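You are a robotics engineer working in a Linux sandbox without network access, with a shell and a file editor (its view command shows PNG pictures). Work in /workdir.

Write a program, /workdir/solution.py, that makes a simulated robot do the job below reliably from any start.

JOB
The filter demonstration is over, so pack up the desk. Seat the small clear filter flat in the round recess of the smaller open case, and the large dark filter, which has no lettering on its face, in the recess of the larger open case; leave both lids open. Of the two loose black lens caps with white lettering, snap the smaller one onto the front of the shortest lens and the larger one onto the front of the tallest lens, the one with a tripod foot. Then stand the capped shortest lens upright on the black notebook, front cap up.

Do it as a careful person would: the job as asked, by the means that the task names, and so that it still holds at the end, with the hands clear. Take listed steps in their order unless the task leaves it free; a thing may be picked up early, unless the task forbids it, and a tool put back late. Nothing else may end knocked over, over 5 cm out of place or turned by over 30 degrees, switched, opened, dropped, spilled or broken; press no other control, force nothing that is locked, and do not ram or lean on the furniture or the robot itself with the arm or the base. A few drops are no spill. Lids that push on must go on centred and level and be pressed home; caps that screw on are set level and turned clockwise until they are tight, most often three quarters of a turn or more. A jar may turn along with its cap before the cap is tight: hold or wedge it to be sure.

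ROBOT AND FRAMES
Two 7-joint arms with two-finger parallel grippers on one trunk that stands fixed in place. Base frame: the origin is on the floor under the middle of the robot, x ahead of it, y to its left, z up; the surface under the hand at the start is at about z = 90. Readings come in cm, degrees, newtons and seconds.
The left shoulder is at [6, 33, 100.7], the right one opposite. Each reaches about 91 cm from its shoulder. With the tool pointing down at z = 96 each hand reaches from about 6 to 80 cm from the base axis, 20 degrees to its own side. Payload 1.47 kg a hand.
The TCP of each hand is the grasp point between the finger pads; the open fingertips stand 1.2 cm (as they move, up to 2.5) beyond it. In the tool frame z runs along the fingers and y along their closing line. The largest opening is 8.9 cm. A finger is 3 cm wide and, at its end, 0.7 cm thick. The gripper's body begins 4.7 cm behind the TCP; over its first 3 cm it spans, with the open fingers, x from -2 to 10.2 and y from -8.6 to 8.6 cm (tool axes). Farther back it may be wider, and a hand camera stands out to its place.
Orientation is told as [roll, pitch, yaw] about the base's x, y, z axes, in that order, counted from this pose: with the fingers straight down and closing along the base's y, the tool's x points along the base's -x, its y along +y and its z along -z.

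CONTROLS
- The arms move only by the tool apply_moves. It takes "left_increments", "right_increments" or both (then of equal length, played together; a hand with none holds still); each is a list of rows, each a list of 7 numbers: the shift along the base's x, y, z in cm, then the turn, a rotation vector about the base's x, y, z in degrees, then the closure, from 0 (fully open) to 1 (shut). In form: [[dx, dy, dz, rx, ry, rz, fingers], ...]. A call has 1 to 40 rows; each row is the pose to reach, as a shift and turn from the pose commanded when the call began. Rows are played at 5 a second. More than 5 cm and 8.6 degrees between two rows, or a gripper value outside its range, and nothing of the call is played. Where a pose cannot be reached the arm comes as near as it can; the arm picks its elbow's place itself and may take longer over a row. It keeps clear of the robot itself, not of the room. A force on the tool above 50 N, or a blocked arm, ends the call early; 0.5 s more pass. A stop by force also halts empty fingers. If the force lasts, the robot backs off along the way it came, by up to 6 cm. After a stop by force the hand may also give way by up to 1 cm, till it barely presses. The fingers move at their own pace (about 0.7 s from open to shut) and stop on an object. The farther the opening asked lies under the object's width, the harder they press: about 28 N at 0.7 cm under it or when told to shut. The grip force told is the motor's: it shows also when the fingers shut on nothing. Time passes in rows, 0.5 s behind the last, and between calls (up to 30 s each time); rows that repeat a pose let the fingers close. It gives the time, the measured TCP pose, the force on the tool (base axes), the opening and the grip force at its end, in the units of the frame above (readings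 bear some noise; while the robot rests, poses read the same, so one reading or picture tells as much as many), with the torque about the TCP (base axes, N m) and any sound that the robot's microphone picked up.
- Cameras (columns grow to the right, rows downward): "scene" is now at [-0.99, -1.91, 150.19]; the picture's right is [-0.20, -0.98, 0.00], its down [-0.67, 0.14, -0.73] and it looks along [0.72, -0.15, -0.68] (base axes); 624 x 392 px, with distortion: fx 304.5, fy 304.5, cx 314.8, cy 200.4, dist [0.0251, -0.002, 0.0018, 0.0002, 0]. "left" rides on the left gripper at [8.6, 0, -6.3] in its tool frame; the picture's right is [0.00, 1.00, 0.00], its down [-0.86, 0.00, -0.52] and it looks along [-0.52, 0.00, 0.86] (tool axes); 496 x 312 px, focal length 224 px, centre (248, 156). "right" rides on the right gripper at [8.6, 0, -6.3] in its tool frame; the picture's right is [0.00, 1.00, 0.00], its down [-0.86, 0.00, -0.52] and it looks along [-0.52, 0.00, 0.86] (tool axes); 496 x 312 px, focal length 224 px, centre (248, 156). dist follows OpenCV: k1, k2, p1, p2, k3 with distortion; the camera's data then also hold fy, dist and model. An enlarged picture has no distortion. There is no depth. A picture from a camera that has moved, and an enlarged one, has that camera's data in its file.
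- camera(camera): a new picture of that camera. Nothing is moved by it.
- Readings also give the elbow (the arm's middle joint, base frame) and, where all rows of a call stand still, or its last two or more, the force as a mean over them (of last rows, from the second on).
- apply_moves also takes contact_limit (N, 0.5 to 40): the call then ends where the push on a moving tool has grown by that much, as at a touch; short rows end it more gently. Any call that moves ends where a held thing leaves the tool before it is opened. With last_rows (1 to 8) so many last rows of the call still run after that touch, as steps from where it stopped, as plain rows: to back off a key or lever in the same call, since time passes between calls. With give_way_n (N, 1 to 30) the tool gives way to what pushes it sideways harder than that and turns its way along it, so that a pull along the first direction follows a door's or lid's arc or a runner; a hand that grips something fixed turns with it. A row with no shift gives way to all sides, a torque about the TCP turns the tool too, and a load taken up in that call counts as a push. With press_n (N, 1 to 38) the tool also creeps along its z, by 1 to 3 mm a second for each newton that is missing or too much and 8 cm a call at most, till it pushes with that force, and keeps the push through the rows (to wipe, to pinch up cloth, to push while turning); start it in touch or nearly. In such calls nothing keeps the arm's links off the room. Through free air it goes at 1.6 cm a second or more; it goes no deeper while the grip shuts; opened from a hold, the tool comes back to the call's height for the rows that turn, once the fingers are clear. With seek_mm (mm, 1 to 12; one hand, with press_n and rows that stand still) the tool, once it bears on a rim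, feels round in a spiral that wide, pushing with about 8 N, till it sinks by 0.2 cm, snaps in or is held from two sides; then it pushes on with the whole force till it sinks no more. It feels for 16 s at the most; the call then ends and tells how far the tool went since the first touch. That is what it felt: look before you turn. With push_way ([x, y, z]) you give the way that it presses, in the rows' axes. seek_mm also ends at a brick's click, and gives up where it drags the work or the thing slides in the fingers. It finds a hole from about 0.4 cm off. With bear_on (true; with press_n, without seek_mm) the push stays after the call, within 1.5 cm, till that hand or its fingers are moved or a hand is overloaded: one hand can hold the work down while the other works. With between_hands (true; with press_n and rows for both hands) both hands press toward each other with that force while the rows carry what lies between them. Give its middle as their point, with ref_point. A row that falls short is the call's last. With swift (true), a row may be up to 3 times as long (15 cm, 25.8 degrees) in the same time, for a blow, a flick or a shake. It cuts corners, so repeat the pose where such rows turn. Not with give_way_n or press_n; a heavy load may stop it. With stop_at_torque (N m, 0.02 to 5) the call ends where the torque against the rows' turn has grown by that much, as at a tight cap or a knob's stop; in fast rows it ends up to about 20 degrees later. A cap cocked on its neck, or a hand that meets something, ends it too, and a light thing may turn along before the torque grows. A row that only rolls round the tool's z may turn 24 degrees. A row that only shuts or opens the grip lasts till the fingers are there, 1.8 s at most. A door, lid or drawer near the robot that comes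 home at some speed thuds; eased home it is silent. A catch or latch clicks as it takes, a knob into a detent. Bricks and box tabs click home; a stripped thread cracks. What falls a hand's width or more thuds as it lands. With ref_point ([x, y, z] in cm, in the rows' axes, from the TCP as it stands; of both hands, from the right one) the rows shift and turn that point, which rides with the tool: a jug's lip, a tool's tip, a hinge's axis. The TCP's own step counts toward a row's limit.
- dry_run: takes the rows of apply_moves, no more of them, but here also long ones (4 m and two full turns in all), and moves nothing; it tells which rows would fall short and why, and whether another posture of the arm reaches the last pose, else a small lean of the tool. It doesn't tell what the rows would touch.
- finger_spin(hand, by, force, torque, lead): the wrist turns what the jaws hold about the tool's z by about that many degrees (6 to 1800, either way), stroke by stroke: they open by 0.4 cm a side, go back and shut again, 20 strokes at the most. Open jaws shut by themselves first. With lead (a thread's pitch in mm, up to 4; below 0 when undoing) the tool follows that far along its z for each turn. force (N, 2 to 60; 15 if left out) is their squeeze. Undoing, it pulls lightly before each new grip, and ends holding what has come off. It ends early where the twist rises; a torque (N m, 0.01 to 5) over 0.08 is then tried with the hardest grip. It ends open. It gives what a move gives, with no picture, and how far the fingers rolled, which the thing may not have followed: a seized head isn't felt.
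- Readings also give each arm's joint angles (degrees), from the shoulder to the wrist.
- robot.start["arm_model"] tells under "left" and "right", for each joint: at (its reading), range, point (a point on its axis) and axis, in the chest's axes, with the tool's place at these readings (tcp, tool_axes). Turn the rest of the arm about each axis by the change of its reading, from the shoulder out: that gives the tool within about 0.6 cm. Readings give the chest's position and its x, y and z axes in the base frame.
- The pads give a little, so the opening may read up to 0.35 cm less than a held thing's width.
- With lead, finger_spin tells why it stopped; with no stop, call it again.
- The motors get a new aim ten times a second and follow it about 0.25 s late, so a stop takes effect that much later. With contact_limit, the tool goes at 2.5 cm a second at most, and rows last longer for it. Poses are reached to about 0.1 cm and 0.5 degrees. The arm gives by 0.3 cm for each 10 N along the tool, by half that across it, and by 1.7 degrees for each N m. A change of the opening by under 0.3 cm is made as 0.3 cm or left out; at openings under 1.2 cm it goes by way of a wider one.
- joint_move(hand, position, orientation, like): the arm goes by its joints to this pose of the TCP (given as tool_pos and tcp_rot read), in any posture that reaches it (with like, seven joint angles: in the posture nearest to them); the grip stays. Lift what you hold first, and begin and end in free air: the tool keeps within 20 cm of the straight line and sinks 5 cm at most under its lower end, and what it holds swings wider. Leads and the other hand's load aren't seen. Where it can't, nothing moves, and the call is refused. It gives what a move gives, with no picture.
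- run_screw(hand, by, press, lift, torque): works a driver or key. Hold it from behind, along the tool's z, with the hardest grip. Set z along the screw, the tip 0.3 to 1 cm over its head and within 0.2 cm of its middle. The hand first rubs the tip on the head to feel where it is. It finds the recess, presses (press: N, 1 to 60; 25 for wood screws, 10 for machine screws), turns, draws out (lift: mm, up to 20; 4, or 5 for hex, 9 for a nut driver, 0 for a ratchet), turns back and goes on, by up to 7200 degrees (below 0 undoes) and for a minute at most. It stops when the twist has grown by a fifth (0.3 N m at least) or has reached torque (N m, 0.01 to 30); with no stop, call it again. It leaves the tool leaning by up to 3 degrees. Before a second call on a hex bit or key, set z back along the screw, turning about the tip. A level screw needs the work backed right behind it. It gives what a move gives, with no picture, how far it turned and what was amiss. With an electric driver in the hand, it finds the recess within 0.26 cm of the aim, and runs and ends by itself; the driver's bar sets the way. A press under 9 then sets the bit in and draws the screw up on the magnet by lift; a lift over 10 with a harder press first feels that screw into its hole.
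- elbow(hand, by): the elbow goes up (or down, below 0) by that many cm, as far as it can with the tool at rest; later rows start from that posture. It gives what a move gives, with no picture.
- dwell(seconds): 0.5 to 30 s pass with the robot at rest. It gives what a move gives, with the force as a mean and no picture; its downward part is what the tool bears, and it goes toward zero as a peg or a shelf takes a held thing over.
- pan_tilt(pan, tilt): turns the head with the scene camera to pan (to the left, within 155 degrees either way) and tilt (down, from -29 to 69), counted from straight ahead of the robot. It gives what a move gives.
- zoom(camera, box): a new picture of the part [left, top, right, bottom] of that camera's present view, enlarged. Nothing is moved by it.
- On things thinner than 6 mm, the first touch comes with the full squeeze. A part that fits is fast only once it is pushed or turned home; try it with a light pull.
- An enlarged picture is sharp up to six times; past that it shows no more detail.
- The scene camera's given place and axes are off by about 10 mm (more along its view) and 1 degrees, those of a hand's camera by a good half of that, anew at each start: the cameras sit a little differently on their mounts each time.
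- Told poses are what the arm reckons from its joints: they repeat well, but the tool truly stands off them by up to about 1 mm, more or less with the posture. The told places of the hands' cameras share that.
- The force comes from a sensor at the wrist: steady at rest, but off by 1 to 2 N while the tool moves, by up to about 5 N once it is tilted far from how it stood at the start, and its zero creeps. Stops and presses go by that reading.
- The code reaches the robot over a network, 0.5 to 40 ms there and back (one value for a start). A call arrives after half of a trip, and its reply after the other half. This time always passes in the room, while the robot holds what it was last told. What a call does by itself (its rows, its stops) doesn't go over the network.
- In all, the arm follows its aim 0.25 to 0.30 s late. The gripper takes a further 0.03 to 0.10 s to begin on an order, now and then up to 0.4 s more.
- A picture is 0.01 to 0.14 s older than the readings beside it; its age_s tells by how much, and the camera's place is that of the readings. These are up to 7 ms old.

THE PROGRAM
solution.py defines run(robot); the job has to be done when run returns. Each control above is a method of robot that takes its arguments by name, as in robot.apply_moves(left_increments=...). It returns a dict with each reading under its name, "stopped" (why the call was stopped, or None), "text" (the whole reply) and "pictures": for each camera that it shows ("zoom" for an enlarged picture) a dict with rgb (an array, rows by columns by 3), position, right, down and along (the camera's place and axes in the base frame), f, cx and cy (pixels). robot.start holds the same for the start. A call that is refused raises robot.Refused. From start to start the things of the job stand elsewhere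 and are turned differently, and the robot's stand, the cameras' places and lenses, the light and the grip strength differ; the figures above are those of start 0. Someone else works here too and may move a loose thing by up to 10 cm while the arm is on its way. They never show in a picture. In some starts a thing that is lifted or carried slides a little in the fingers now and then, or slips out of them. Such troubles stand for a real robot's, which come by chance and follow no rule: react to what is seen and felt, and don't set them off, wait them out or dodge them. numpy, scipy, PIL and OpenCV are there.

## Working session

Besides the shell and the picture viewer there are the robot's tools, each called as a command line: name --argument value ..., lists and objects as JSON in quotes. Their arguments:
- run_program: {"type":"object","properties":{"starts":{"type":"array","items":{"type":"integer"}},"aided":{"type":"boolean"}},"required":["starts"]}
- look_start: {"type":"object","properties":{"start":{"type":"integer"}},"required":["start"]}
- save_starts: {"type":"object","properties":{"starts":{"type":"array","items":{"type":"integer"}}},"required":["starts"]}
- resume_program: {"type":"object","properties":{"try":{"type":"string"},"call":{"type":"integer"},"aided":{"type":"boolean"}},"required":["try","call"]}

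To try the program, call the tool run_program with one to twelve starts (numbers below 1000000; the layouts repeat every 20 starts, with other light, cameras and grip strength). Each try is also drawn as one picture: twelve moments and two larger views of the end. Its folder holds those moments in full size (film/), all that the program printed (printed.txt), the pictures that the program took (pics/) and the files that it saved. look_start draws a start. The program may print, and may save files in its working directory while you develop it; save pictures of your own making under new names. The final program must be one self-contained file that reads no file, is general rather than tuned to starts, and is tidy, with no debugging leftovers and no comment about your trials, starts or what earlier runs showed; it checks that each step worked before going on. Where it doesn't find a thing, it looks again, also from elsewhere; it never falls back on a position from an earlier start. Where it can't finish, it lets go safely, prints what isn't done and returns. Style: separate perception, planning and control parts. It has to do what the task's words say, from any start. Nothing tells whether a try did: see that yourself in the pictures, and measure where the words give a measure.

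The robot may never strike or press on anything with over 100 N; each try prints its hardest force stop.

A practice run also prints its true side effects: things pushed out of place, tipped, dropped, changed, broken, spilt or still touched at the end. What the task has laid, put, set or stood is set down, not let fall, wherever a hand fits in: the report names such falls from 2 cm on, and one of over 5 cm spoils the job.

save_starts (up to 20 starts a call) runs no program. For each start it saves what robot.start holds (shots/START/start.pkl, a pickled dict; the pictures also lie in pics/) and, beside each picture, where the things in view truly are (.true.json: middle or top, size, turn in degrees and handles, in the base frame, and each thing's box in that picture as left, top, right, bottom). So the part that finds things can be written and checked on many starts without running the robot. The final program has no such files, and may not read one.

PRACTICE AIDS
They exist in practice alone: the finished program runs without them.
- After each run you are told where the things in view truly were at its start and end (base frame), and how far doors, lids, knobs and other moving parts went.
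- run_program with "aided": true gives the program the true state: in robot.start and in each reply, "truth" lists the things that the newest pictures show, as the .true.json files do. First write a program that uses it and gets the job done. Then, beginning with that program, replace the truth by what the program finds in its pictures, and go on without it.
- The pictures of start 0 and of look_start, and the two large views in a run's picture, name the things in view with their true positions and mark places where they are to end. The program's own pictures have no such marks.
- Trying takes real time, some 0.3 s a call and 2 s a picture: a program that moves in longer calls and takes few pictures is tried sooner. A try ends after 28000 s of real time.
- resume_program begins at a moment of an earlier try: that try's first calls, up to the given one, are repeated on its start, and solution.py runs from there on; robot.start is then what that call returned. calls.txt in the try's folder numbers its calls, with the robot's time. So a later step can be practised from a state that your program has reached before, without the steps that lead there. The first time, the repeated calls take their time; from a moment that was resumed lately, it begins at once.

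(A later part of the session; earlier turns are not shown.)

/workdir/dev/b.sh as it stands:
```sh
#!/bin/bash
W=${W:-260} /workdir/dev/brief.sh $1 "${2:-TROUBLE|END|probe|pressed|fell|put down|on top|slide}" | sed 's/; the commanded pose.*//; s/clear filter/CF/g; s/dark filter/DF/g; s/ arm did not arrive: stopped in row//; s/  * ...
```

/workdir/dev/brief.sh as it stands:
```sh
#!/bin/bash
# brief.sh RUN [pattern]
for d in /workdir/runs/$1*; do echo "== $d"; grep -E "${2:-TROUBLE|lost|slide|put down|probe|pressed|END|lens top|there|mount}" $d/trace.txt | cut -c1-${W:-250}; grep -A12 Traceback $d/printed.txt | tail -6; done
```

```bash
cd /workdir; dev/b.sh 041 'TROUBLE|END|probe|pressed|fell|lens top|on top|slide' | sed 's/ short lens \[.*//; s/ tall lens \[.*//'
```

```text
== 041_start86
251s #34 slide small case [62.4 14.8 t0 z90.0 y168.0] [3. 0. 0.] [0. 0. 0.] left (merit 4.09 yaw 132 lean 15)
465s #49 probe CF 0.36 0.66 0.01
474s #49 TROUBLE the CF did not lie flat in its recess
646s #63 probe CF 0.33 0.64 0.02
646s #63 TROUBLE test: left in the case
655s #65 on top CF [65.4 14.7 t0 z90.3 y136.0] small case [65.50173237 14.7428132 90.37855785]
840s #82 probe CF 0.35 0.65 0.00
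990s #90 probe DF 0.35 0.79 0.11
998s #90 TROUBLE the DF did not lie flat in its recess
1133s #101 probe DF 0.27 0.70 0.08
1133s #101 TROUBLE test: left in the case
1146s #103 on top DF [54.1 -8.0 t0 z90.3 y-80.0] large case [54.17913459 -7.90782376 90.39611505]
1286s #116 TROUBLE the right 2 (right hand): the held thing left the tool
1286s #116 fell DF [42.0 -7.9 t0 z90.0 y-62.0] [42. -8. 90.1] [42. -8.1 95.4]
1296s #118 on top DF [42.0 -7.9 t0 z90.0 y-62.0] large case None
1439s #133 probe DF 0.25 0.78 0.19
1449s #133 TROUBLE the DF did not lie flat in its recess
1617s #144 probe DF 0.31 0.70 0.05
1725s #152 TROUBLE the right 2 (right hand): the held thing left the tool
1725s #152 fell small cap [46.8 -23.2 t0 z96.3 y-92.0] [ 47.7 -20.9 90.1] [ 47.6 -20.8 102.2]
1734s #154 on top small cap [46.8 -23.2 t0 z96.3 y-92.0]
1870s #165 TROUBLE test: left on the lens
1880s #167 on top small cap [47.8 -20.9 t0 z96.2 y-100.0]
2071s #178 pressed small cap [47.9 -20.9 t0 z96.1 y-15.0] 20 snap None 0.20
2136s #185 TROUBLE the left 12 (left hand): the held thing left the tool
2136s #185 fell large cap [24.5 16.0 t45 z91.2 y109.0] [50.6 21.4 90.1] [ 50.6 21.5 117.8]
2145s #187 on top large cap [24.5 16.0 t45 z91.2 y109.0] tall lens None
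2170s #193 TROUBLE the left hand finds no clear way
2182s #195 on top large cap [24.5 16.0 t45 z91.2 y109.0] tall lens None
2185s #196 TROUBLE the left hand finds no clear way
2196s #198 on top large cap [24.5 16.0 t45 z91.2 y109.0] tall lens None
2199s #199 TROUBLE the left hand finds no clear way
2210s #201 on top large cap [24.5 16.0 t45 z91.2 y109.0] tall lens None
2213s #202 TROUBLE the left hand finds no clear way
2224s #204 on top large cap [24.5 16.0 t45 z91.2 y109.0] tall lens None
2227s #205 TROUBLE the left hand finds no clear way
2239s #207 on top large cap [24.5 16.0 t45 z91.2 y109.0] tall lens None
2242s #208 TROUBLE the left hand finds no clear way
2253s #210 on top large cap [24.5 16.0 t45 z91.2 y109.0] tall lens None
2256s #211 TROUBLE the left hand finds no clear way
2318s #217 lens top 0.08
END CF: [0.1 0. 0.3] t0/0 z[90.3, 91.0] | DF: [0.1 0. 0.1] t0/0 z[90.3, 90.8] | small cap: [0. 0. 2.9] t0/0 z[97.4, 98.2] | large cap: [-27.5 -4. -6.4] t45/0 z[91.2, 99.0] | short lens: [0.3 0.1 4.3] t0/0 z[92.1, 97.6]
== 041_start87
266s #38 slide small case [72.5 11.3 t5 z90.0 y-43.0] [-1.6 3.9 0. ] [0. 0. 0.] left (merit 3.62 yaw 212 lean 15)
470s #53 probe CF 0.33 0.66 0.03
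479s #53 TROUBLE the CF did not lie flat in its recess
641s #67 probe CF 0.18 0.68 0.21
641s #67 TROUBLE test: left in the case
651s #69 on top CF [71.0 15.1 t0 z90.3 y-139.0] small case [71.17989866 15.24525125 90.36963667]
861s #86 probe CF 0.25 0.72 0.18
870s #86 TROUBLE the CF did not lie flat in its recess
1031s #100 probe CF 0.35 0.67 0.03
1130s #108 probe DF 0.34 0.74 0.06
1139s #108 TROUBLE the DF did not lie flat in its recess
1270s #119 probe DF 0.34 0.74 0.06
1270s #119 TROUBLE test: left in the case
1283s #121 on top DF [58.3 -2.4 t0 z90.3 y-31.0] large case [58.3882475 -2.22675975 90.36978347]
1475s #135 probe DF 0.33 0.72 0.05
1591s #143 TROUBLE the small cap did not snap on
1712s #151 TROUBLE test: left on the lens
1726s #153 on top small cap [53.1 -16.2 t0 z96.2 y-82.0]
1931s #164 pressed small cap [53.5 -16.2 t0 z96.1 y-1.0] 20 snap None 0.20
2050s #172 TROUBLE the large cap did not snap on
2176s #180 TROUBLE test: left on the lens
2186s #182 on top large cap [57.0 25.0 t0 z112.1 y174.0]
2389s #193 pressed large cap [57.0 25.0 t0 z112.0 y-25.0] 20 snap None 0.13
2457s #199 lens top 0.11
END CF: [-0.1 0.1 0.3] t0/0 z[90.3, 91.0] | DF: [0. 0.1 0.1] t0/0 z[90.3, 90.8] | small cap: [0. 0. 2.9] t0/0 z[97.4, 98.2] | large cap: [ 0. 0. 10.8] t0/0 z[112.0, 112.7] | short lens: [ 0. -0.1 4.3] t0/0 z[92.1, 97.6]
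== 041_start88
340s #41 probe CF 0.30 0.61 0.02
348s #41 TROUBLE the CF did not lie flat in its recess
526s #55 probe CF 0.32 0.61 0.00
526s #55 TROUBLE test: left in the case
540s #57 on top CF [67.2 19.5 t0 z90.3 y-153.0] small case [67.27002979 19.55561093 90.35113814]
733s #74 probe CF 0.37 0.77 0.11
744s #74 TROUBLE the CF did not lie flat in its recess
892s #88 probe CF 0.32 0.64 0.03
991s #96 probe DF 0.36 0.75 0.04
1000s #96 TROUBLE the DF did not lie flat in its recess
1137s #107 probe DF 0.29 0.75 0.12
1137s #107 TROUBLE test: left in the case
1148s #109 on top DF [49.0 -3.0 t0 z90.3 y-97.0] large case [49.10012332 -2.88065756 90.33783308]
1342s #123 probe DF 0.25 0.70 0.11
1351s #123 TROUBLE the DF did not lie flat in its recess
1488s #134 probe DF 0.33 0.72 0.05
1592s #142 TROUBLE the small cap did not snap on
1698s #150 TROUBLE test: left on the lens
1712s #152 on top small cap [43.1 -15.8 t2 z96.1 y7.0]
1890s #163 pressed small cap [43.6 -15.8 t0 z96.1 y90.0] 20 snap None 0.12
1999s #171 TROUBLE the large cap did not snap on
2109s #179 TROUBLE test: left on the lens
2121s #181 on top large cap [47.0 25.0 t0 z112.1 y-94.0]
2309s #192 pressed large cap [47.0 24.9 t0 z112.0 y-104.0] 17 snap None 0.15
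2374s #198 lens top 0.08
END CF: [0. 0.1 0.3] t0/0 z[90.3, 91.0] | DF: [0. 0. 0.1] t0/0 z[90.3, 90.8] | small cap: [0. 0. 2.9] t0/0 z[97.4, 98.2] | large cap: [ 0. 0. 10.8] t0/0 z[112.0, 112.7] | short lens: [ 0.3 -0.1 4.3] t0/0 z[92.1, 97.6]
== 041_start98
266s #37 slide large case [54.0 -12.8 t4 z90.0 y91.0] [-1.6 -3.9 0. ] [0. 0. 0.] right (merit 4.29 yaw 223 lean 0)
433s #52 probe CF 0.35 0.65 0.01
442s #52 TROUBLE the CF did not lie flat in its recess
595s #66 probe CF 0.35 0.66 0.02
595s #66 TROUBLE test: left in the case
608s #68 on top CF [64.4 -5.6 t0 z90.3 y-70.0] small case [64.47788676 -5.66770352 90.28661374]
837s #85 probe CF 0.39 0.72 0.04
949s #93 probe DF 0.29 0.68 0.05
960s #93 TROUBLE the DF did not lie flat in its recess
1106s #104 probe DF 0.32 0.68 0.01
1106s #104 TROUBLE test: left in the case
1119s #106 on top DF [52.4 -16.6 t0 z90.3 y-73.0] large case [ 52.57743928 -16.73529347 90.33800371]
1136s #106 TROUBLE the fingers missed the DF
1149s #108 on top DF [52.2 -16.2 t0 z90.3 y-73.0] large case [ 52.48462678 -16.62046589 90.33800371]
1174s #108 TROUBLE the fingers missed the DF
1186s #110 on top DF [53.0 -16.9 t0 z90.3 y-73.0] large case [ 52.74150178 -16.76529347 90.33800371]
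1377s #124 probe DF 0.33 0.71 0.04
1485s #132 TROUBLE the small cap did not snap on
1490s #132 TROUBLE the right 20 (right hand): the held thing left the tool
1490s #132 fell small cap [33.0 -22.1 t159 z90.4 y-70.0] [ 37.9 -28.1 90. ] [ 37.9 -28.2 102. ]
1501s #134 on top small cap [31.9 -21.0 t180 z90.0 y-68.0] short lens None
1747s #151 TROUBLE test: left on the lens
1758s #153 on top small cap [48.0 -25.9 t0 z96.2 y95.0]
1775s #153 TROUBLE the right 16 (right hand): the held thing left the tool
1775s #153 fell small cap [34.8 -37.8 t176 z90.0 y129.0] [ 37.8 -27.9 90. ] [ 37.8 -27.9 101.5]
1790s #155 on top small cap [34.8 -37.8 t180 z90.0 y130.0] short lens None
1838s #161 TROUBLE the right 10 (right hand): the held thing left the tool
1838s #161 fell small cap [34.8 -37.9 t160 z89.8 y-89.0] [ 32.7 -37.5 90. ] [ 32.6 -37.4 122.9]
2088s #178 pressed small cap [47.9 -25.9 t0 z96.1 y97.0] 20 snap None 0.17
2157s #186 TROUBLE the left 6 (left hand): the held thing left the tool
2157s #186 fell large cap [51.5 14.1 t7 z111.6 y-81.0] [52. 15. 90.] [ 52. 15. 117.3]
2167s #188 on top large cap [51.5 14.1 t7 z111.6 y-81.0]
2326s #199 TROUBLE the large cap did not snap on
2329s #199 TROUBLE the left 15 (left hand): the held thing left the tool
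2329s #199 fell large cap [51.9 26.1 t0 z90.0 y12.0] [51.8 27. 90. ] [ 51.8 27. 117.5]
2342s #201 on top large cap [51.9 26.1 t0 z90.0 y12.0] tall lens None
2453s #213 TROUBLE test: left on the lens
2466s #215 on top large cap [52.0 14.9 t0 z112.1 y16.0]
2617s #226 pressed large cap [52.0 14.8 t0 z112.0 y16.0] 20 snap None 0.16
2682s #232 lens top 0.07
END CF: [ 0. -0.1 0.3] t0/0 z[90.3, 91.0] | DF: [ 0. -0.1 0.1] t0/0 z[90.3, 90.8] | small cap: [0. 0. 2.9] t0/0 z[97.4, 98.2] | large cap: [ 0. -0.1 10.8] t0/0 z[112.0, 112.7] | short lens: [0. 0. 4.3] t0/0 z[92.1, 97.6]
```

```bash
cd /workdir; ls; ls src dev; wc -l src/*.py dev/final.py; cat dev/build.sh; cat dev/runner.py
```

```text
dev
pics
runs
shots
solution.py
src
start0
view
dev:
__pycache__
aid.py
b.sh
bench.py
brief.sh
build.sh
bundle.py
col.py
col2.py
core.py
data.py
det.pkl
det.py
det2.py
det3.py
det4.py
dims.py
dims2.py
dims3.py
drops.py
ed.py
exp.py
exp_back.py
exp_snap.py
feas.py
final.py
kin0.py
montage.py
mount0.pkl
ortho.py
plan_all.py
runner.py
runner_backup.py
sheet.py
show.py
t1.py
t2.py
t3.py
t4.py
trace_run.py
truth.pkl
xlib.py

src:
a_head.py
b1_views.py
b2_things.py
c_plan.py
d_control.py
e_hand.py
f_job.py
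   109 src/a_head.py
   213 src/b1_views.py
   536 src/b2_things.py
   467 src/c_plan.py
   168 src/d_control.py
   466 src/e_hand.py
   247 src/f_job.py
  2187 dev/final.py
  4393 total
#!/bin/bash
# dev/core.py keeps the trace lines; dev/final.py is the file without them
cd /workdir; python3 - <<'PY'
import glob,re
parts=[open(f).read().strip('\n') for f in sorted(glob.glob('src/*.py'))]
text='\n\n\n'.join(parts)+'\n'
open('dev/core.py','w').write(text+'\n\ndef note(*a, level=0):\n    NOTE[0](*a, level=level)\nNOTE=[lambda *a,level=0: None]\n')
open('dev/final.py','w').write(''.join(l for l in text.splitlines(True) if not re.match(r'\s*note\(',l)))
PY
import sys; sys.path.insert(0,'/workdir/dev')
from trace_run import traced
def run(robot): traced(robot)
```

```bash
cd /workdir; cat src/f_job.py
```

```text
# ======================================================================================
# The job
# ======================================================================================

class Job:
    ATTEMPTS = 8
    LOOKOUTS = ((-35, 45), (5, 45), (45, 45), (70, 30), (-10, 30), (-60, 33))
    LEANS, STEEP_LEANS = (0, 8, 14), (22, 30, 38)

    def __init__(self, robot):
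        self.link, self.desk = Link(robot), (desk := Desk())
        self.filters = [(desk["clear filter"], desk["small case"]), (desk["dark filter"], desk["large case"])]
        self.caps = [(desk["small cap"], desk["short lens"]), (desk["large cap"], desk["tall lens"])]
        self.head = Camera(self.link, "scene")
        self.hands = [Hand(self.link, side, self.desk) for side in ("left", "right")]
        self.failures, self.troubled, self.misses, self.reasons = 0, False, {}, {}

    # ---- finding and measuring ----

    def use(self, hand):
        """Only one hand works at a time; the other waits at its side."""
        for other in self.hands:
            if other is not hand:
                other.park()
        return hand

    def hands_for(self, thing):
        return sorted(self.hands, key=lambda h: h.planner.distance(thing.at) + 5 * h.parked + 12 * (not h.calibrated))

    def look_with_head(self):
        self.use(None)
        view = self.head.zoom()
        for hand in self.hands:
            arm = hand.arm
            column = [(*(arm.kinematics.shoulder - drop * UP), 8.5) for drop in (0, 8, 16, 24)]
            view.cover(ball_hulls(np.vstack([arm.kinematics.link_balls(arm.joints),
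                                             hand_balls(arm.pose, arm.gap)[::3], column])))
        self.desk.take_in(view, 3.5)

    def survey(self, *wanted):
        """Looks where missing things last were, then with the head, then with each hand from several places."""
        def missing():
            return [thing.name for thing in wanted if not thing.found]

        for thing in wanted:
            if thing.lost:
                self.use(self.hands_for(thing)[0]).overview(thing.at)
        if missing():
            self.look_with_head()
        for hand, (outward, farthest) in product(self.hands, self.LOOKOUTS):
            if missing():
                self.use(hand).overview(hand.direction(outward), farthest)
        if missing():
            raise Trouble("not found: " + ", ".join(missing()))

    def ready(self, hand):
        """Puts a hand to work once the lenses in its way are known; the first time, its camera is calibrated."""
        self.survey(self.desk["tall lens"], self.desk["short lens"])
        self.use(hand)
        if not hand.calibrated:
            def effort(thing):
                return abs(hand.planner.distance(thing.at) - 42) + 10 * self.misses.get(thing.name, 0)

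            low = [t for t in self.desk.standing() if t.shape.height < 1 and t.found and not self.desk.filled(t)]
            if not low:
                raise Trouble("there is nothing to calibrate a camera on")
            target = min(low, key=lambda t: effort(t) + {"large case": 0, "small case": 8}.get(t.name, 25))
            level = min(low, key=lambda t: effort(t) + 30 * (t.kind != "cap"))
            hand.overview(target.at)
            if not self.desk.felt:
                self.desk.set_height(hand.feel_desk(target.at))
            self.misses[target.name] = self.misses.get(target.name, 0) + 1
            hand.calibrate(target, level)
            self.misses = {}
        return hand

    def measure(self, thing):
        self.survey(thing)
        first, second = self.hands_for(thing)
        hand = self.ready(second if self.failures % 3 == 2 and second.planner.distance(thing.at) < 68 else first)
        hand.overview(thing.at)
        if thing.kind != "book":
            hand.measure(thing)
        note("yaw", thing, thing.yaw, level=1)

    # ---- making ready ----

    def get_bearings(self):
        desk = self.desk
        things = [thing for thing in desk.things if thing.name not in ("spare lens", "clear filter")]
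        self.survey(*things)
        for hand in self.hands:
            if any(hand is min(self.hands, key=lambda h: h.planner.distance(thing.at)) for thing in things):
                self.ready(hand)
        self.measure(desk["tall lens"])

    def take(self, thing, stations, leans=LEANS):
        """Picks a thing up with the hand that has the best station, upright if it can; None if there is none."""
        for size in leans:
            options = [(station.merit - 0.3 * hand.parked - (not hand.calibrated), hand, station)
                       for hand, lean in product(self.hands, {-size, size}) if (station := stations(hand.planner, lean))]
            if options:
                _, hand, station = max(options, key=lambda option: option[0])
                note("plan", thing.name, hand.side, station, level=1)
                self.ready(hand).pick(thing, station)
                return hand
        return None

    def take_anyhow(self, thing):
        hand = self.take(thing, lambda planner, lean: planner.pick_station(thing, lean), self.LEANS + self.STEEP_LEANS)
        if not hand:
            raise Trouble(f"neither hand can take the {thing.name}")
        return hand

    def turn_over(self, cap):
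        """Passes a cap from one hand to the other, which lays it down the other way up."""
        meeting = np.array([42.0, 0.0, self.desk.height + 36])
        self.look_with_head()
        giver, near = self.take_anyhow(cap), (meeting + cap.at) / 2
        taker = next(hand for hand in self.hands if hand is not giver)
        taker.take_over(giver, meeting)
        giver.turn_upright()
        taker.turn_upright()
        self.use(taker).put_down(near)

    def lay_flat(self, thing):
        """Measures a thing; one that lies face down or on something else is first laid on the bare desk."""
        for base in landing_places(self.desk, thing) if thing.fallen else ():
            hand = self.use(self.hands_for(base)[0])
            if hand.take_off(thing, base):
                hand.put_down(thing.at)
                break
        self.measure(thing)
        if thing.face_down:
            self.turn_over(thing)
            self.measure(thing)
        elif not self.desk.lies_flat(thing):
            self.take_anyhow(thing).put_down(thing.at)
            self.measure(thing)
        thing.fell_from = None

    def free_cases(self):
        """Slides empty cases a little where they lie on one another or leave the hand no room.

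        The upper one goes first, since the lower one would carry it along."""
        pairs, planners = [pair for pair in self.filters if not pair[0].host], [hand.planner for hand in self.hands]
        for slides_made in range(5):
            for _, case in pairs:
                expected, case.doubt = case.at, max(case.doubt, 1.0)
                self.measure(case)
                if slides_made:
                    case.slid = case.slid + flat(case.at - expected)
            slides = [(gain + 10 * case.at[2], case, shift) for disc, case in pairs
                      for gain, shift in helpful_slides(self.desk, planners, case, disc)[:6]]
            for _, case, shift in sorted(slides, key=lambda slide: -slide[0]):
                options = [(hand, station) for hand in self.hands
                           if (station := hand.planner.slide_station(case, shift))]
                if options:
                    hand, station = max(options, key=lambda option: option[1].merit - abs(option[1].grip.lean) / 15)
                    note("slide", case, shift.round(1), case.slid.round(1), hand.side, station)
                    self.ready(hand).slide(case, station, shift)
                    break
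            else:
                return

    # ---- the steps ----

    def fetch(self, thing, host):
        """Brings a thing down onto its host; gives the hand that holds it there."""
        if thing.fallen:
            self.lay_flat(thing)
        if self.failures and host.kind == "case":
            self.free_cases()
        self.measure(host)
        self.lay_flat(thing)
        hand = self.take(thing, lambda planner, lean: planner.transfer(thing, host, lean))
        if not hand:
            way = flat(host.at - thing.at)
            self.take_anyhow(thing).put_down(thing.at + min(15, norm(way)) * unit(way))
            raise Trouble(f"neither hand could take the {thing.name} straight to the {host.name}")
        hand.lower_onto(host, hand.carry_to(host))
        return hand

    def put(self, thing, host):
        """Sets a thing on its host and finishes it there; where that fails, it counts as fallen."""
        if thing.host is host:
            return
        hand = self.fetch(thing, host)
        hand.let_go(host)
        try:
            {"case": self.check_seat, "lens": self.snap_on, "book": self.check_stand}[host.kind](hand, thing, host)
        except Trouble:
            if not thing.held:
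                self.desk.lose(thing, thing.at)
            raise
        hand.draw_back()

    def check_seat(self, hand, disc, case):
        if hand.feel_riding(disc, case) > (0.095 if self.failures < 4 else 0.15):
            hand.take_back(disc)
            raise Trouble(f"the {disc.name} did not lie flat in its recess")

    def snap_on(self, hand, cap, lens):
        if not hand.snap(cap, lens):
            hand.take_back(cap)
            raise Trouble(f"the {cap.name} did not snap on")

    def check_stand(self, hand, lens, book):
        hand.draw_back()
        met = hand.feel_height(flat(lens.at) + (book.top[2] + lens.shape.height + CAP_HEIGHT) * UP, UP, TOUCH_GAP)
        note("lens top", met)
        if met is None or not -0.25 < met < 0.5:
            raise Trouble(f"the {lens.name} does not stand capped on the {book.name}")

    def attempt(self, step, *things):
        """Repeats a step till it works; after any trouble the hands are freed and things are looked at anew."""
        self.failures = 0
        while self.failures < self.ATTEMPTS:
            try:
                for hand in self.hands if self.troubled else ():
                    hand.come_free()
                self.troubled = False
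                step(*things)
                return
            except Trouble as trouble:
                note("TROUBLE", trouble, level=1)
                self.reasons[things[0] if things else None] = trouble
                self.failures, self.troubled = self.failures + 1, True

    def do(self):
        desk, last = self.desk, (self.desk["short lens"], self.desk["notebook"])
        self.attempt(self.get_bearings)
        for name in ("large cap", "small cap", "dark filter"):
            self.attempt(self.lay_flat, desk[name])
        self.attempt(self.free_cases)
        for pair in self.filters + self.caps:
            self.attempt(self.put, *pair)
        if desk["small cap"].host:
            self.attempt(self.put, *last)
        self.attempt(self.use, None)
        for thing, host in self.filters + self.caps + [last]:
            if thing.host is not host:
                print(f"Not done: putting the {thing.name} on the {host.name}; {self.reasons.get(thing, 'not begun')}.")


def run(robot):
    Job(robot).do()
```

```bash
cd /workdir; cat src/e_hand.py
```

```text
# ======================================================================================
# Control: what a hand can do
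# ======================================================================================

class Hand:
    """One arm with its camera, and the skills that the job is made of.

    The arms' readings differ a little: the offset is how much higher than its known height this hand felt the desk."""

    def __init__(self, link, side, desk):
        self.link, self.side, self.desk, self.arm = link, side, desk, Arm(link, side)
        self.camera = HandCamera(link, self.arm)
        self.planner = Planner(self.arm.kinematics, desk, self.camera.from_pose)
        self.held, self.grip, self.offset, self.calibrated, self.parked = None, None, 0.0, False, False

    # ---- travelling ----

    @property
    def load(self):
        return self.grip.balls(self.held.shape) if self.held else ()

    @property
    def high(self):
        return self.arm.aim.at[2] > self.desk.height + 31.5

    def travel(self, goal):
        """Goes to a pose if there is a clear way; tells whether there was."""
        arm = self.arm
        waypoints = self.planner.route(arm.joints, arm.aim, goal, arm.gap, self.load)
        note("go", self.side, [(*w.at.round(1), round(w.yaw)) for w in waypoints or ()], level=2)
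        if waypoints:
            arm.move(*waypoints, rest=1)
        return bool(waypoints)

    def swing(self, pose):
        """Goes from one high pose to another and ends with the elbow up; a wide swing is made in two."""
        arm, self.parked = self.arm, False
        here, there = (unit(flat(at - arm.kinematics.shoulder)) for at in (arm.aim.at, pose.at))
        if here @ there < 0.2:
            self.swing(self.planner.high_pose(arm.kinematics.shoulder + 42 * unit(here + there)))
        posture = arm.kinematics.elbow_up(pose)
        if not (posture is not None and arm.swing(pose, posture) or self.travel(pose)):
            raise Trouble(f"the {self.side} hand finds no clear way")

    def visit(self, poses, tries=6):
        """Goes to the first of some poses to which there is a clear way."""
        for goal in islice(poses, tries):
            if self.high and not self.held and (self.parked or goal.at[2] < self.arm.aim.at[2] - 3):
                self.swing(replace(self.planner.high_pose(goal.at, 33.0), yaw=goal.yaw))
            if self.travel(goal):
                return
        raise Trouble(f"the {self.side} hand finds no clear way")

    def go(self, pose):
        self.visit([pose])

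    def draw_back(self, height=HOVER):
        self.arm.move(self.arm.aim.raised(0.8), step=0.4)
        self.arm.move(self.arm.aim.raised(height - 0.8), step=2.0)

    def rise(self):
        if not self.high:
            here = self.arm.aim
            self.visit(replace(self.planner.high_pose(here.at + shift, 33.0), yaw=here.yaw)
                       for shift in np.vstack([np.zeros(3), 15 * heading_ring(5)]))

    def direction(self, outward):
        """A far place at an angle from straight ahead, counted towards this arm's side."""
        shoulder = self.arm.kinematics.shoulder
        return shoulder + 60 * heading(outward * np.sign(shoulder[1]))

    def park(self):
        if not self.parked:
            self.rise()
            self.swing(self.planner.high_pose(self.direction(85), 36.0, farthest=30.0))
            self.parked = True

    # ---- looking ----

    def picture(self, points=None):
        view = self.camera.zoom(points)
        if self.held:
            view.cover(self.held.shape.hulls(*self.grip.thing_at(self.arm.pose), 0.4))
        return view

    def look_around(self):
        self.desk.take_in(self.picture(), 0.8 if self.calibrated else 1.5)

    def overview(self, at, farthest=45.0):
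        self.rise()
        self.arm.set_fingers(FULL_GAP)
        self.swing(self.planner.high_pose(at, lean=25.0, farthest=farthest))
        self.look_around()

    def look_from(self, thing, yaw, **options):
        self.visit(self.planner.viewpoints(thing, yaw, self.arm.gap, self.load, **options))

    def close_up(self, thing):
        view = self.picture(np.vstack(thing.shape.circles(thing.at, thing.up, 1.2 + thing.doubt)))
        for other in self.desk.present(thing):
            if other.kind in ("lens", "book"):
                view.cover(other.hulls(0.3))
        return view

    def find_again(self, thing):
        """Looks for a thing that is not where it was, from here and from higher up."""
        note("lost", thing)
        thing.doubt = max(thing.doubt, 1.5)
        for turn in (None, 0, 120, -120):
            if turn is not None:
                self.look_from(thing, self.arm.kinematics.plain_yaw(thing.at) + turn, heights=(25, 17, 11), margin=4.0)
            self.look_around()
            if thing in self.desk.seen:
                return
        thing.lost = True
        raise Trouble(f"the {thing.name} is not in sight")

    def measure(self, thing):
        """Fixes a round thing's pose from close up."""
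        spin = self.arm.aim.yaw - self.arm.kinematics.plain_yaw(thing.at)
        views = self.views_all_round(thing, (60, -60) if spin > 0 else (-60, 60), ((9, 12, 17, 25, 6),))
        if not self.desk.fix_pose(thing, views):
            thing.doubt = 1.5
            raise Trouble(f"the {thing.name} could not be measured")

    def confirm(self, thing):
        """A last look before the hand comes down on a thing."""
        if not self.desk.fix_place(thing, self.close_up(thing)):
            self.find_again(thing)
            raise Moved(f"the {thing.name} has been moved")

    def views_all_round(self, thing, spins, heights):
        """Close pictures of a thing from several sides; it is looked for anew if it moves meanwhile."""
        for _ in range(3):
            views, plain = [], self.arm.kinematics.plain_yaw(thing.at)
            for spin, choices in product(spins, heights):
                self.look_from(thing, plain + spin, heights=choices)
                views.append(self.close_up(thing))
                if not self.desk.recognise(thing, views[-1], settle=self.calibrated):
                    break
            else:
                return views
            self.find_again(thing)
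        raise Trouble(f"the {thing.name} does not stay in sight")

    def calibrate(self, target, level):
        """Finds how the camera sits on its mount, from a sharp target and, if that is tilted, a level thing."""
        views = self.views_all_round(target, (-120, 0, 120), ((15, 19, 25), (7, 10, 13)))
        done = self.desk.fix_mount(target, views, self.camera.mount)
        if done and tilt_of(target.up) > 1.0:
            views = self.views_all_round(level, (60, -60), ((10, 14, 18),))
            done = self.desk.fix_mount_height(level, views, self.camera.mount)
        if not done:
            raise Trouble(f"the {self.side} camera could not be calibrated")
        self.calibrated = True

    # ---- feeling ----

    def feel(self, pose, above, below, sideways=0.1):
        """How far above a pose the tool meets something, or None."""
        self.arm.move(pose.raised(above), step=2.0)
        self.arm.settle(pose.raised(above), sideways, 0.1)
        if self.arm.touch(pose.raised(-below)):
            return float((self.arm.pose.at - pose.at) @ UP / pose.up[2])
        return None

    def feel_desk(self, near):
        """Finds the desk's height with the fingertips, on two bare spots that agree."""
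        grip, tried, heights = Grip.planned(TOUCH_GAP, 0.0), [], []
        for _ in range(4):
            for station in islice(self.planner.bare_stations(grip, TOUCH_GAP, near, 2.8, shun=tried), 1):
                tried.append(Obstacle(station.pose.at, 0.0, 8.0))
                self.go(station.pose.raised(HOVER + 2))
                self.arm.set_fingers(TOUCH_GAP)
                met = self.feel(station.pose, HOVER, 3.0)
                self.draw_back(HOVER + 1)
                self.arm.set_fingers(FULL_GAP)
                heights += [] if met is None else [self.desk.height + met]
                note("desk felt", station.pose.at.round(), met)
            for low, high in zip(sorted(heights), sorted(heights)[1:]):
                if high - low < 0.25:
                    return (low + high) / 2
        raise Trouble("the fingers did not find the desk")

    def touch_down(self, at, up, gap):
        """How far above a place the fingertips meet something when they are so far apart, or None."""
        at = at + self.offset * UP
        pose = Grip.planned(gap, 0.0, self.grip.lean).tool_pose(at, up, self.arm.aim.yaw)
        self.arm.move(pose.raised(1.5), step=0.5)
        self.arm.set_fingers(gap)
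        met = self.feel(pose, 1.3, 0.4)
        note("touch down", met, float(((fingertips(self.arm.pose, self.arm.gap) - at) @ up).min()), self.arm.gap - gap, level=1)
        return None if met is None else float(((fingertips(self.arm.pose, self.arm.gap) - at) @ up).min())

    def feel_height(self, at, up, gap):
        met = self.touch_down(at, up, gap)
        self.arm.move(self.arm.aim.raised(1.5), step=0.5)
        return met

    def feel_riding(self, disc, case):
        """By how much a filter that was just let go stands higher over its case's walls than it should."""
        walls, ring = (self.feel_height(case.at, case.up, disc.width + wider) for wider in (RELEASE, -0.9))
        note("probe", disc.name, walls, ring, ring - walls - disc.shape.height + CASE_WALL)
        if walls is None or ring is None:
            return np.inf
        disc.at, disc.up = case.at + min(ring - disc.shape.height, walls - CASE_WALL) * case.up, case.up
        return ring - disc.shape.height - min(walls - CASE_WALL, 0.2)

    # ---- taking ----

    def straddle(self, thing, pose, grip):
        """Brings the open fingers down beside a thing; tells by how much it lies higher than thought."""
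        clear = thing.shape.height + CAP_HEIGHT + 0.2 - grip.tips
        self.arm.set_fingers(open_gap(thing))
        self.go(pose.raised(max(HOVER, clear + 1)))
        if thing.kind != "lens" and self.desk.lies_flat(thing):
            to_desk = grip.tips + tip_reach(thing.width) - tip_reach(self.arm.gap)
            met = self.feel(pose.raised(-to_desk), clear + to_desk, 0.4)
            note("desk touch", met, level=1)
            if met is not None and abs(met) < 0.4:
                self.offset = met
                return met
        else:
            met = self.feel(pose.raised(self.offset), clear, 0.0)
            if met is None or met < 0.12:
                return self.offset + (met or 0.0)
        raise Trouble(f"the fingers did not get down beside the {thing.name}")

    def check_grip(self):
        note("true in hand", self.held, self.arm.pose, self.grip, level=1)
        if abs(self.arm.gap - self.held.width) > 0.45:
            raise Trouble(f"the {self.held.name} has slipped")

    def close_on(self, thing, grip):
        arm = self.arm
        arm.set_fingers(thing.width - 0.9)
        note("gripped", thing.name, self.side, arm.gap, arm.read("gripper_force"))
        if not -0.45 < arm.gap - thing.width < 0.2:
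            arm.set_fingers(open_gap(thing))
            raise Trouble(f"the fingers missed the {thing.name}")
        self.held, thing.held, thing.lost, thing.host = thing, True, False, None
        self.grip = grip.taken(arm.pose, thing.at, thing.up)
        self.draw_back()
        self.check_grip()

    def pick(self, thing, station):
        self.arm.set_fingers(FULL_GAP)
        self.look_from(thing, station.pose.yaw)
        self.confirm(thing)
        pose = station.grip.tool_pose(thing.at, thing.up, station.pose.yaw)
        met = self.straddle(thing, pose, station.grip)
        thing.at = thing.at + met * UP
        self.arm.move(pose.raised(met), step=1.0)
        self.arm.settle(pose.raised(met), 0.1, 0.03)
        self.close_on(thing, station.grip)

    def reach_down(self, thing, grip, yaw, above):
        """Takes a thing that lies on another; the fingers stop where they meet that one."""
        thing.at = thing.at + self.offset * UP
        pose = grip.tool_pose(thing.at, thing.up, yaw)
        if self.feel(pose, above, 0.0) is None:
            self.arm.settle(pose, 0.1, 0.03)
        self.close_on(thing, grip)

    def take_back(self, thing):
        """Takes hold again of a thing that was just let go."""
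        self.arm.set_fingers(thing.width + RELEASE + 0.2)
        self.reach_down(thing, planned_grip(thing, self.grip.lean), self.arm.aim.yaw, 1.3)

    def find_on(self, thing, base):
        """Where a fallen thing lies on a dark base, or None.  On a lens or the notebook only a cap's lettering shows."""
        desk, seat = self.desk, seat_of(base)[0]
        disc, lift = (desk["small cap"], thing.shape.height - CAP_SKIRT) if thing.kind == "lens" else (thing, 0.0)
        seat = seat + sum(other.shape.height for other in desk.things if other.host is base) * UP
        guess, views = replace(disc, at=seat + lift * UP, up=UP), []
        within = base.shape.radius + 2.5 * (base.kind == "case")
        self.arm.set_fingers(FULL_GAP)
        for spin in (-60, 60):
            self.look_from(guess, self.arm.kinematics.plain_yaw(seat) + spin, heights=(9, 14, 20, 26), margin=within - 2)
            views.append(self.picture(np.vstack(disc.shape.circles(guess.at, UP, within))))
        at = darkened_place(views, guess, within, desk.present(thing)) if base.kind == "case" \
            else lettered_place(views, guess, within)
        note("on top", thing, base.name, at)
        return at - lift * UP if at is not None and obstacles_of(base)[0].plan_distance(at) < 1 else None

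    def take_off(self, thing, base):
        """Takes a fallen thing off a dark base; tells whether it was there."""
        at = self.find_on(thing, base)
        without = [thing, base] + [other for other in self.desk.things if other.host is base]
        station = at is not None and self.planner.station(planned_grip(thing), at, UP, FULL_GAP, without, self.arm.aim.yaw)
        if station:
            thing.at, thing.up = at, UP
            self.go(station.pose.raised(HOVER))
            self.reach_down(thing, station.grip, station.pose.yaw, 2.5)
        return bool(station)

    def reach_across(self, grip, at, roll):
        """Brings a grip to a place between the arms, with the hand level."""
        *way, goal = self.planner.level_way(grip, at, roll)
        self.rise()
        self.go(way[0])
        self.arm.move(*way[1:], goal.raised(1.5))
        self.arm.move(goal, step=0.5)
        self.arm.settle(goal, 0.06, 0.06)

    def turn_upright(self):
        """Backs a level hand away from the other one and points it down again."""
        aim = self.arm.aim
        if tilt_of(aim.up) > 45:
            at = aim.at + (14 - abs(aim.at[1])) * unit(flat(aim.up))
            self.arm.move(*(Pose(at, aim.yaw, unit(up)) for up in (aim.up, aim.up + UP, UP)))

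    def take_over(self, giver, meeting):
        """Takes a cap from the other hand by its other side, with the fingers across that hand's."""
        cap = giver.held
        giver.reach_across(giver.grip, meeting, 0.0)
        at, up = giver.grip.thing_at(giver.arm.pose)
        at, grip = at + cap.shape.height * up, Grip.planned(cap.width, 0.2)
        self.arm.set_fingers(FULL_GAP)
        self.reach_across(grip, at, 90.0)
        self.arm.set_fingers(cap.width - 0.9)
        if not self.arm.gripping:
            self.arm.set_fingers(FULL_GAP)
            raise Trouble(f"the {self.side} hand missed the {cap.name}")
        giver.let_go()
        cap.turn_over()
        cap.at, cap.up = at, -up
        self.close_on(cap, grip)

    # ---- putting ----

    def carry_to(self, host):
        """Takes the held thing to just above its host; gives the tool pose that would seat it."""
        for _ in range(3):
            station = self.planner.put_station(self.held, self.grip, host, self.arm.aim.yaw)
            if not station:
                raise Trouble(f"there is no room to put the {self.held.name} on the {host.name}")
            measured_at = host.at
            try:
                if host.kind != "book":
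                    self.look_from(host, station.pose.yaw, heights=(5.5, 8, 11, 17))
                    self.confirm(host)
            except Moved:
                self.measure(host)
                continue
            pose = station.pose.shifted(host.at - measured_at).raised(self.offset)
            self.go(pose.raised(HOVER))
            if host.kind == "book" and not self.desk.still_there(host, self.picture()):
                host.lost = True
                raise Trouble(f"the {host.name} has been moved")
            self.check_grip()
            return pose
        raise Trouble(f"the {host.name} does not stay in place")

    def lower_onto(self, host, pose):
        """Lowers the held thing till it is just above its seat."""
        met = self.feel(pose, 1.6, -0.65)
        if met is None:
            met = self.feel(pose, 0.65, 0.4) if host.kind == "book" else self.find_seat(pose, PLAY[host.kind])
        if met is None or met > 0.6:
            raise Trouble(f"the {self.held.name} does not meet the {host.name} where it should")

    def find_seat(self, pose, play):
        """Touches down on rings of spots till some lie deeper than others, and goes to the middle of those."""
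        touches = []
        for spots in (np.vstack([np.zeros(3), 1.15 * heading_ring(4)]), 2.4 * heading_ring(8), 4 * heading_ring(12)):
            for spot in play * spots @ about(UP, pose.yaw).T:
                met = self.feel(pose.shifted(spot), 0.6, 0.4, sideways=0.06)
                if met is None:
                    return None
                touches.append(flat(self.arm.pose.at - pose.raised(met).at) + met * UP)
                self.arm.move(pose.shifted(spot).raised(0.6), step=0.3)
            heights = np.array(touches)[:, 2]
            if np.ptp(heights) > 0.06:
                break
        deepest = np.array(touches)[heights < heights.min() + 0.035].mean(0)
        note("touches", self.held.name, np.round(touches, 2).tolist(), "->", deepest.round(2))
        seat = pose.shifted(flat(deepest))
        self.arm.settle(seat.raised(0.6), 0.05, 0.1)
        self.arm.move(seat.raised(deepest[2] + 0.12), step=0.2)
        self.arm.settle(seat.raised(deepest[2] + 0.12), 0.025, 0.05)
        return deepest[2]

    def snap(self, cap, lens):
        """Presses on a cap that lies on a lens, harder and harder; tells whether it was heard to snap and felt to sink.

        The arm bends aside under load, so it is steered back over the lens, and the other way as it eases off."""
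        cap.at, cap.up = flat(cap.at) + seat_of(lens)[0][2] * UP, UP
        met = self.touch_down(cap.top, UP, TOUCH_GAP)
        if met is None:
            raise Trouble(f"the {cap.name} is not on the {lens.name}")
        arm, axis, steered, sounds = self.arm, self.arm.pose.at, np.zeros(3), ""
        self.link.heard()
        for force in range(5, 30, 3):
            back = flat(axis - arm.pose.at)
            stopped = arm.press(force, back)
            steered, sounds = steered + back, sounds + self.link.heard()
            note("press", force, (arm.pose.at - axis).round(2), arm.read("force"), sounds, stopped, level=1)
            if stopped or "snap" in sounds:
                break
        if not stopped:
            arm.press(force + 3)
        sunk = axis[2] - arm.pose.at[2]
        cap.at = cap.at + (met - sunk) * UP
        for lighter in np.linspace(force, 1, 4)[1:]:
            arm.press(float(lighter), -steered / 3)
        arm.move(arm.aim.raised(1.5), step=0.5)
        sounds += self.link.heard()
        note("pressed", cap, force, sounds, stopped, sunk, lens)
        return sounds.rfind("snap") > sounds.rfind("pop") and sunk > 0.03

    def let_go(self, host=None):
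        """Opens the fingers a little."""
        thing, arm = self.held, self.arm
        thing.at, thing.up = self.grip.thing_at(arm.pose)
        self.held, thing.held, thing.doubt, thing.host = None, False, 0.3, host
        arm.set_fingers(thing.width + RELEASE)

    def put_down(self, near):
        """Sets the held thing on a bare spot of the desk, clear of where it came from."""
        thing = self.held
        origin = Obstacle(thing.at, 0.0, thing.shape.radius + 2.5)
        stations = self.planner.bare_stations(self.grip, open_gap(thing), near, thing.shape.radius + 1.5,
                                              self.arm.aim.yaw, 0.02 if thing.kind == "lens" else 0.003, [origin])
        for station in islice(stations, 0, 40, 8):
            self.go(station.pose.raised(HOVER))
            met = self.feel(station.pose, HOVER, 1.0)
            if met is not None and met < 1.2 + 1.5 * (thing.kind == "lens"):
                self.let_go()
                thing.at, thing.up, thing.doubt = flat(thing.at) + self.desk.height * UP, UP, 0.8
                note("put down", thing, thing.at.round(1), met)
                self.draw_back()
                return
            self.arm.move(station.pose.raised(HOVER))
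        raise Trouble(f"there is no place to set the {thing.name} down")

    def slide(self, case, station, shift):
        """Draws a case along the desk with the fingertips in its recess."""
        self.arm.set_fingers(FULL_GAP)
        self.look_from(case, station.pose.yaw)
        self.confirm(case)
        pose = station.grip.tool_pose(case.at, UP, station.pose.yaw)
        self.arm.set_fingers(TOUCH_GAP)
        self.go(pose.raised(HOVER))
        if self.feel(pose, 1.5, 1.0) is None:
            raise Trouble(f"the fingers missed the {case.name}")
        case.at, case.slid, case.doubt = case.at + shift, case.slid + shift, 1.0
        stopped = self.arm.press(4) or self.arm.press(4, shift)
        self.draw_back()
        if stopped:
            raise Trouble(f"the {case.name} would not slide: {stopped}")

    def come_free(self):
        """After trouble: lifts off, and sets down what is still in the fingers."""
        thing = self.held
        if thing and not self.arm.gripping:
            self.desk.lose(thing, self.grip.thing_at(self.arm.pose)[0])
            self.held = None
            note("fell", thing, thing.at.round(1), self.arm.pose.at.round(1))
        self.turn_upright()
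        below = [o.top for o in self.planner.tall() if o.plan_distance(self.arm.aim.at) < 2]
        lift = max(below, default=self.desk.height + 1.0) + HOVER + 1.5 - self.arm.aim.at[2]
        if lift > 0.8:
            self.draw_back(min(lift, HOVER + 1))
        if self.held:
            self.put_down(thing.at)
```

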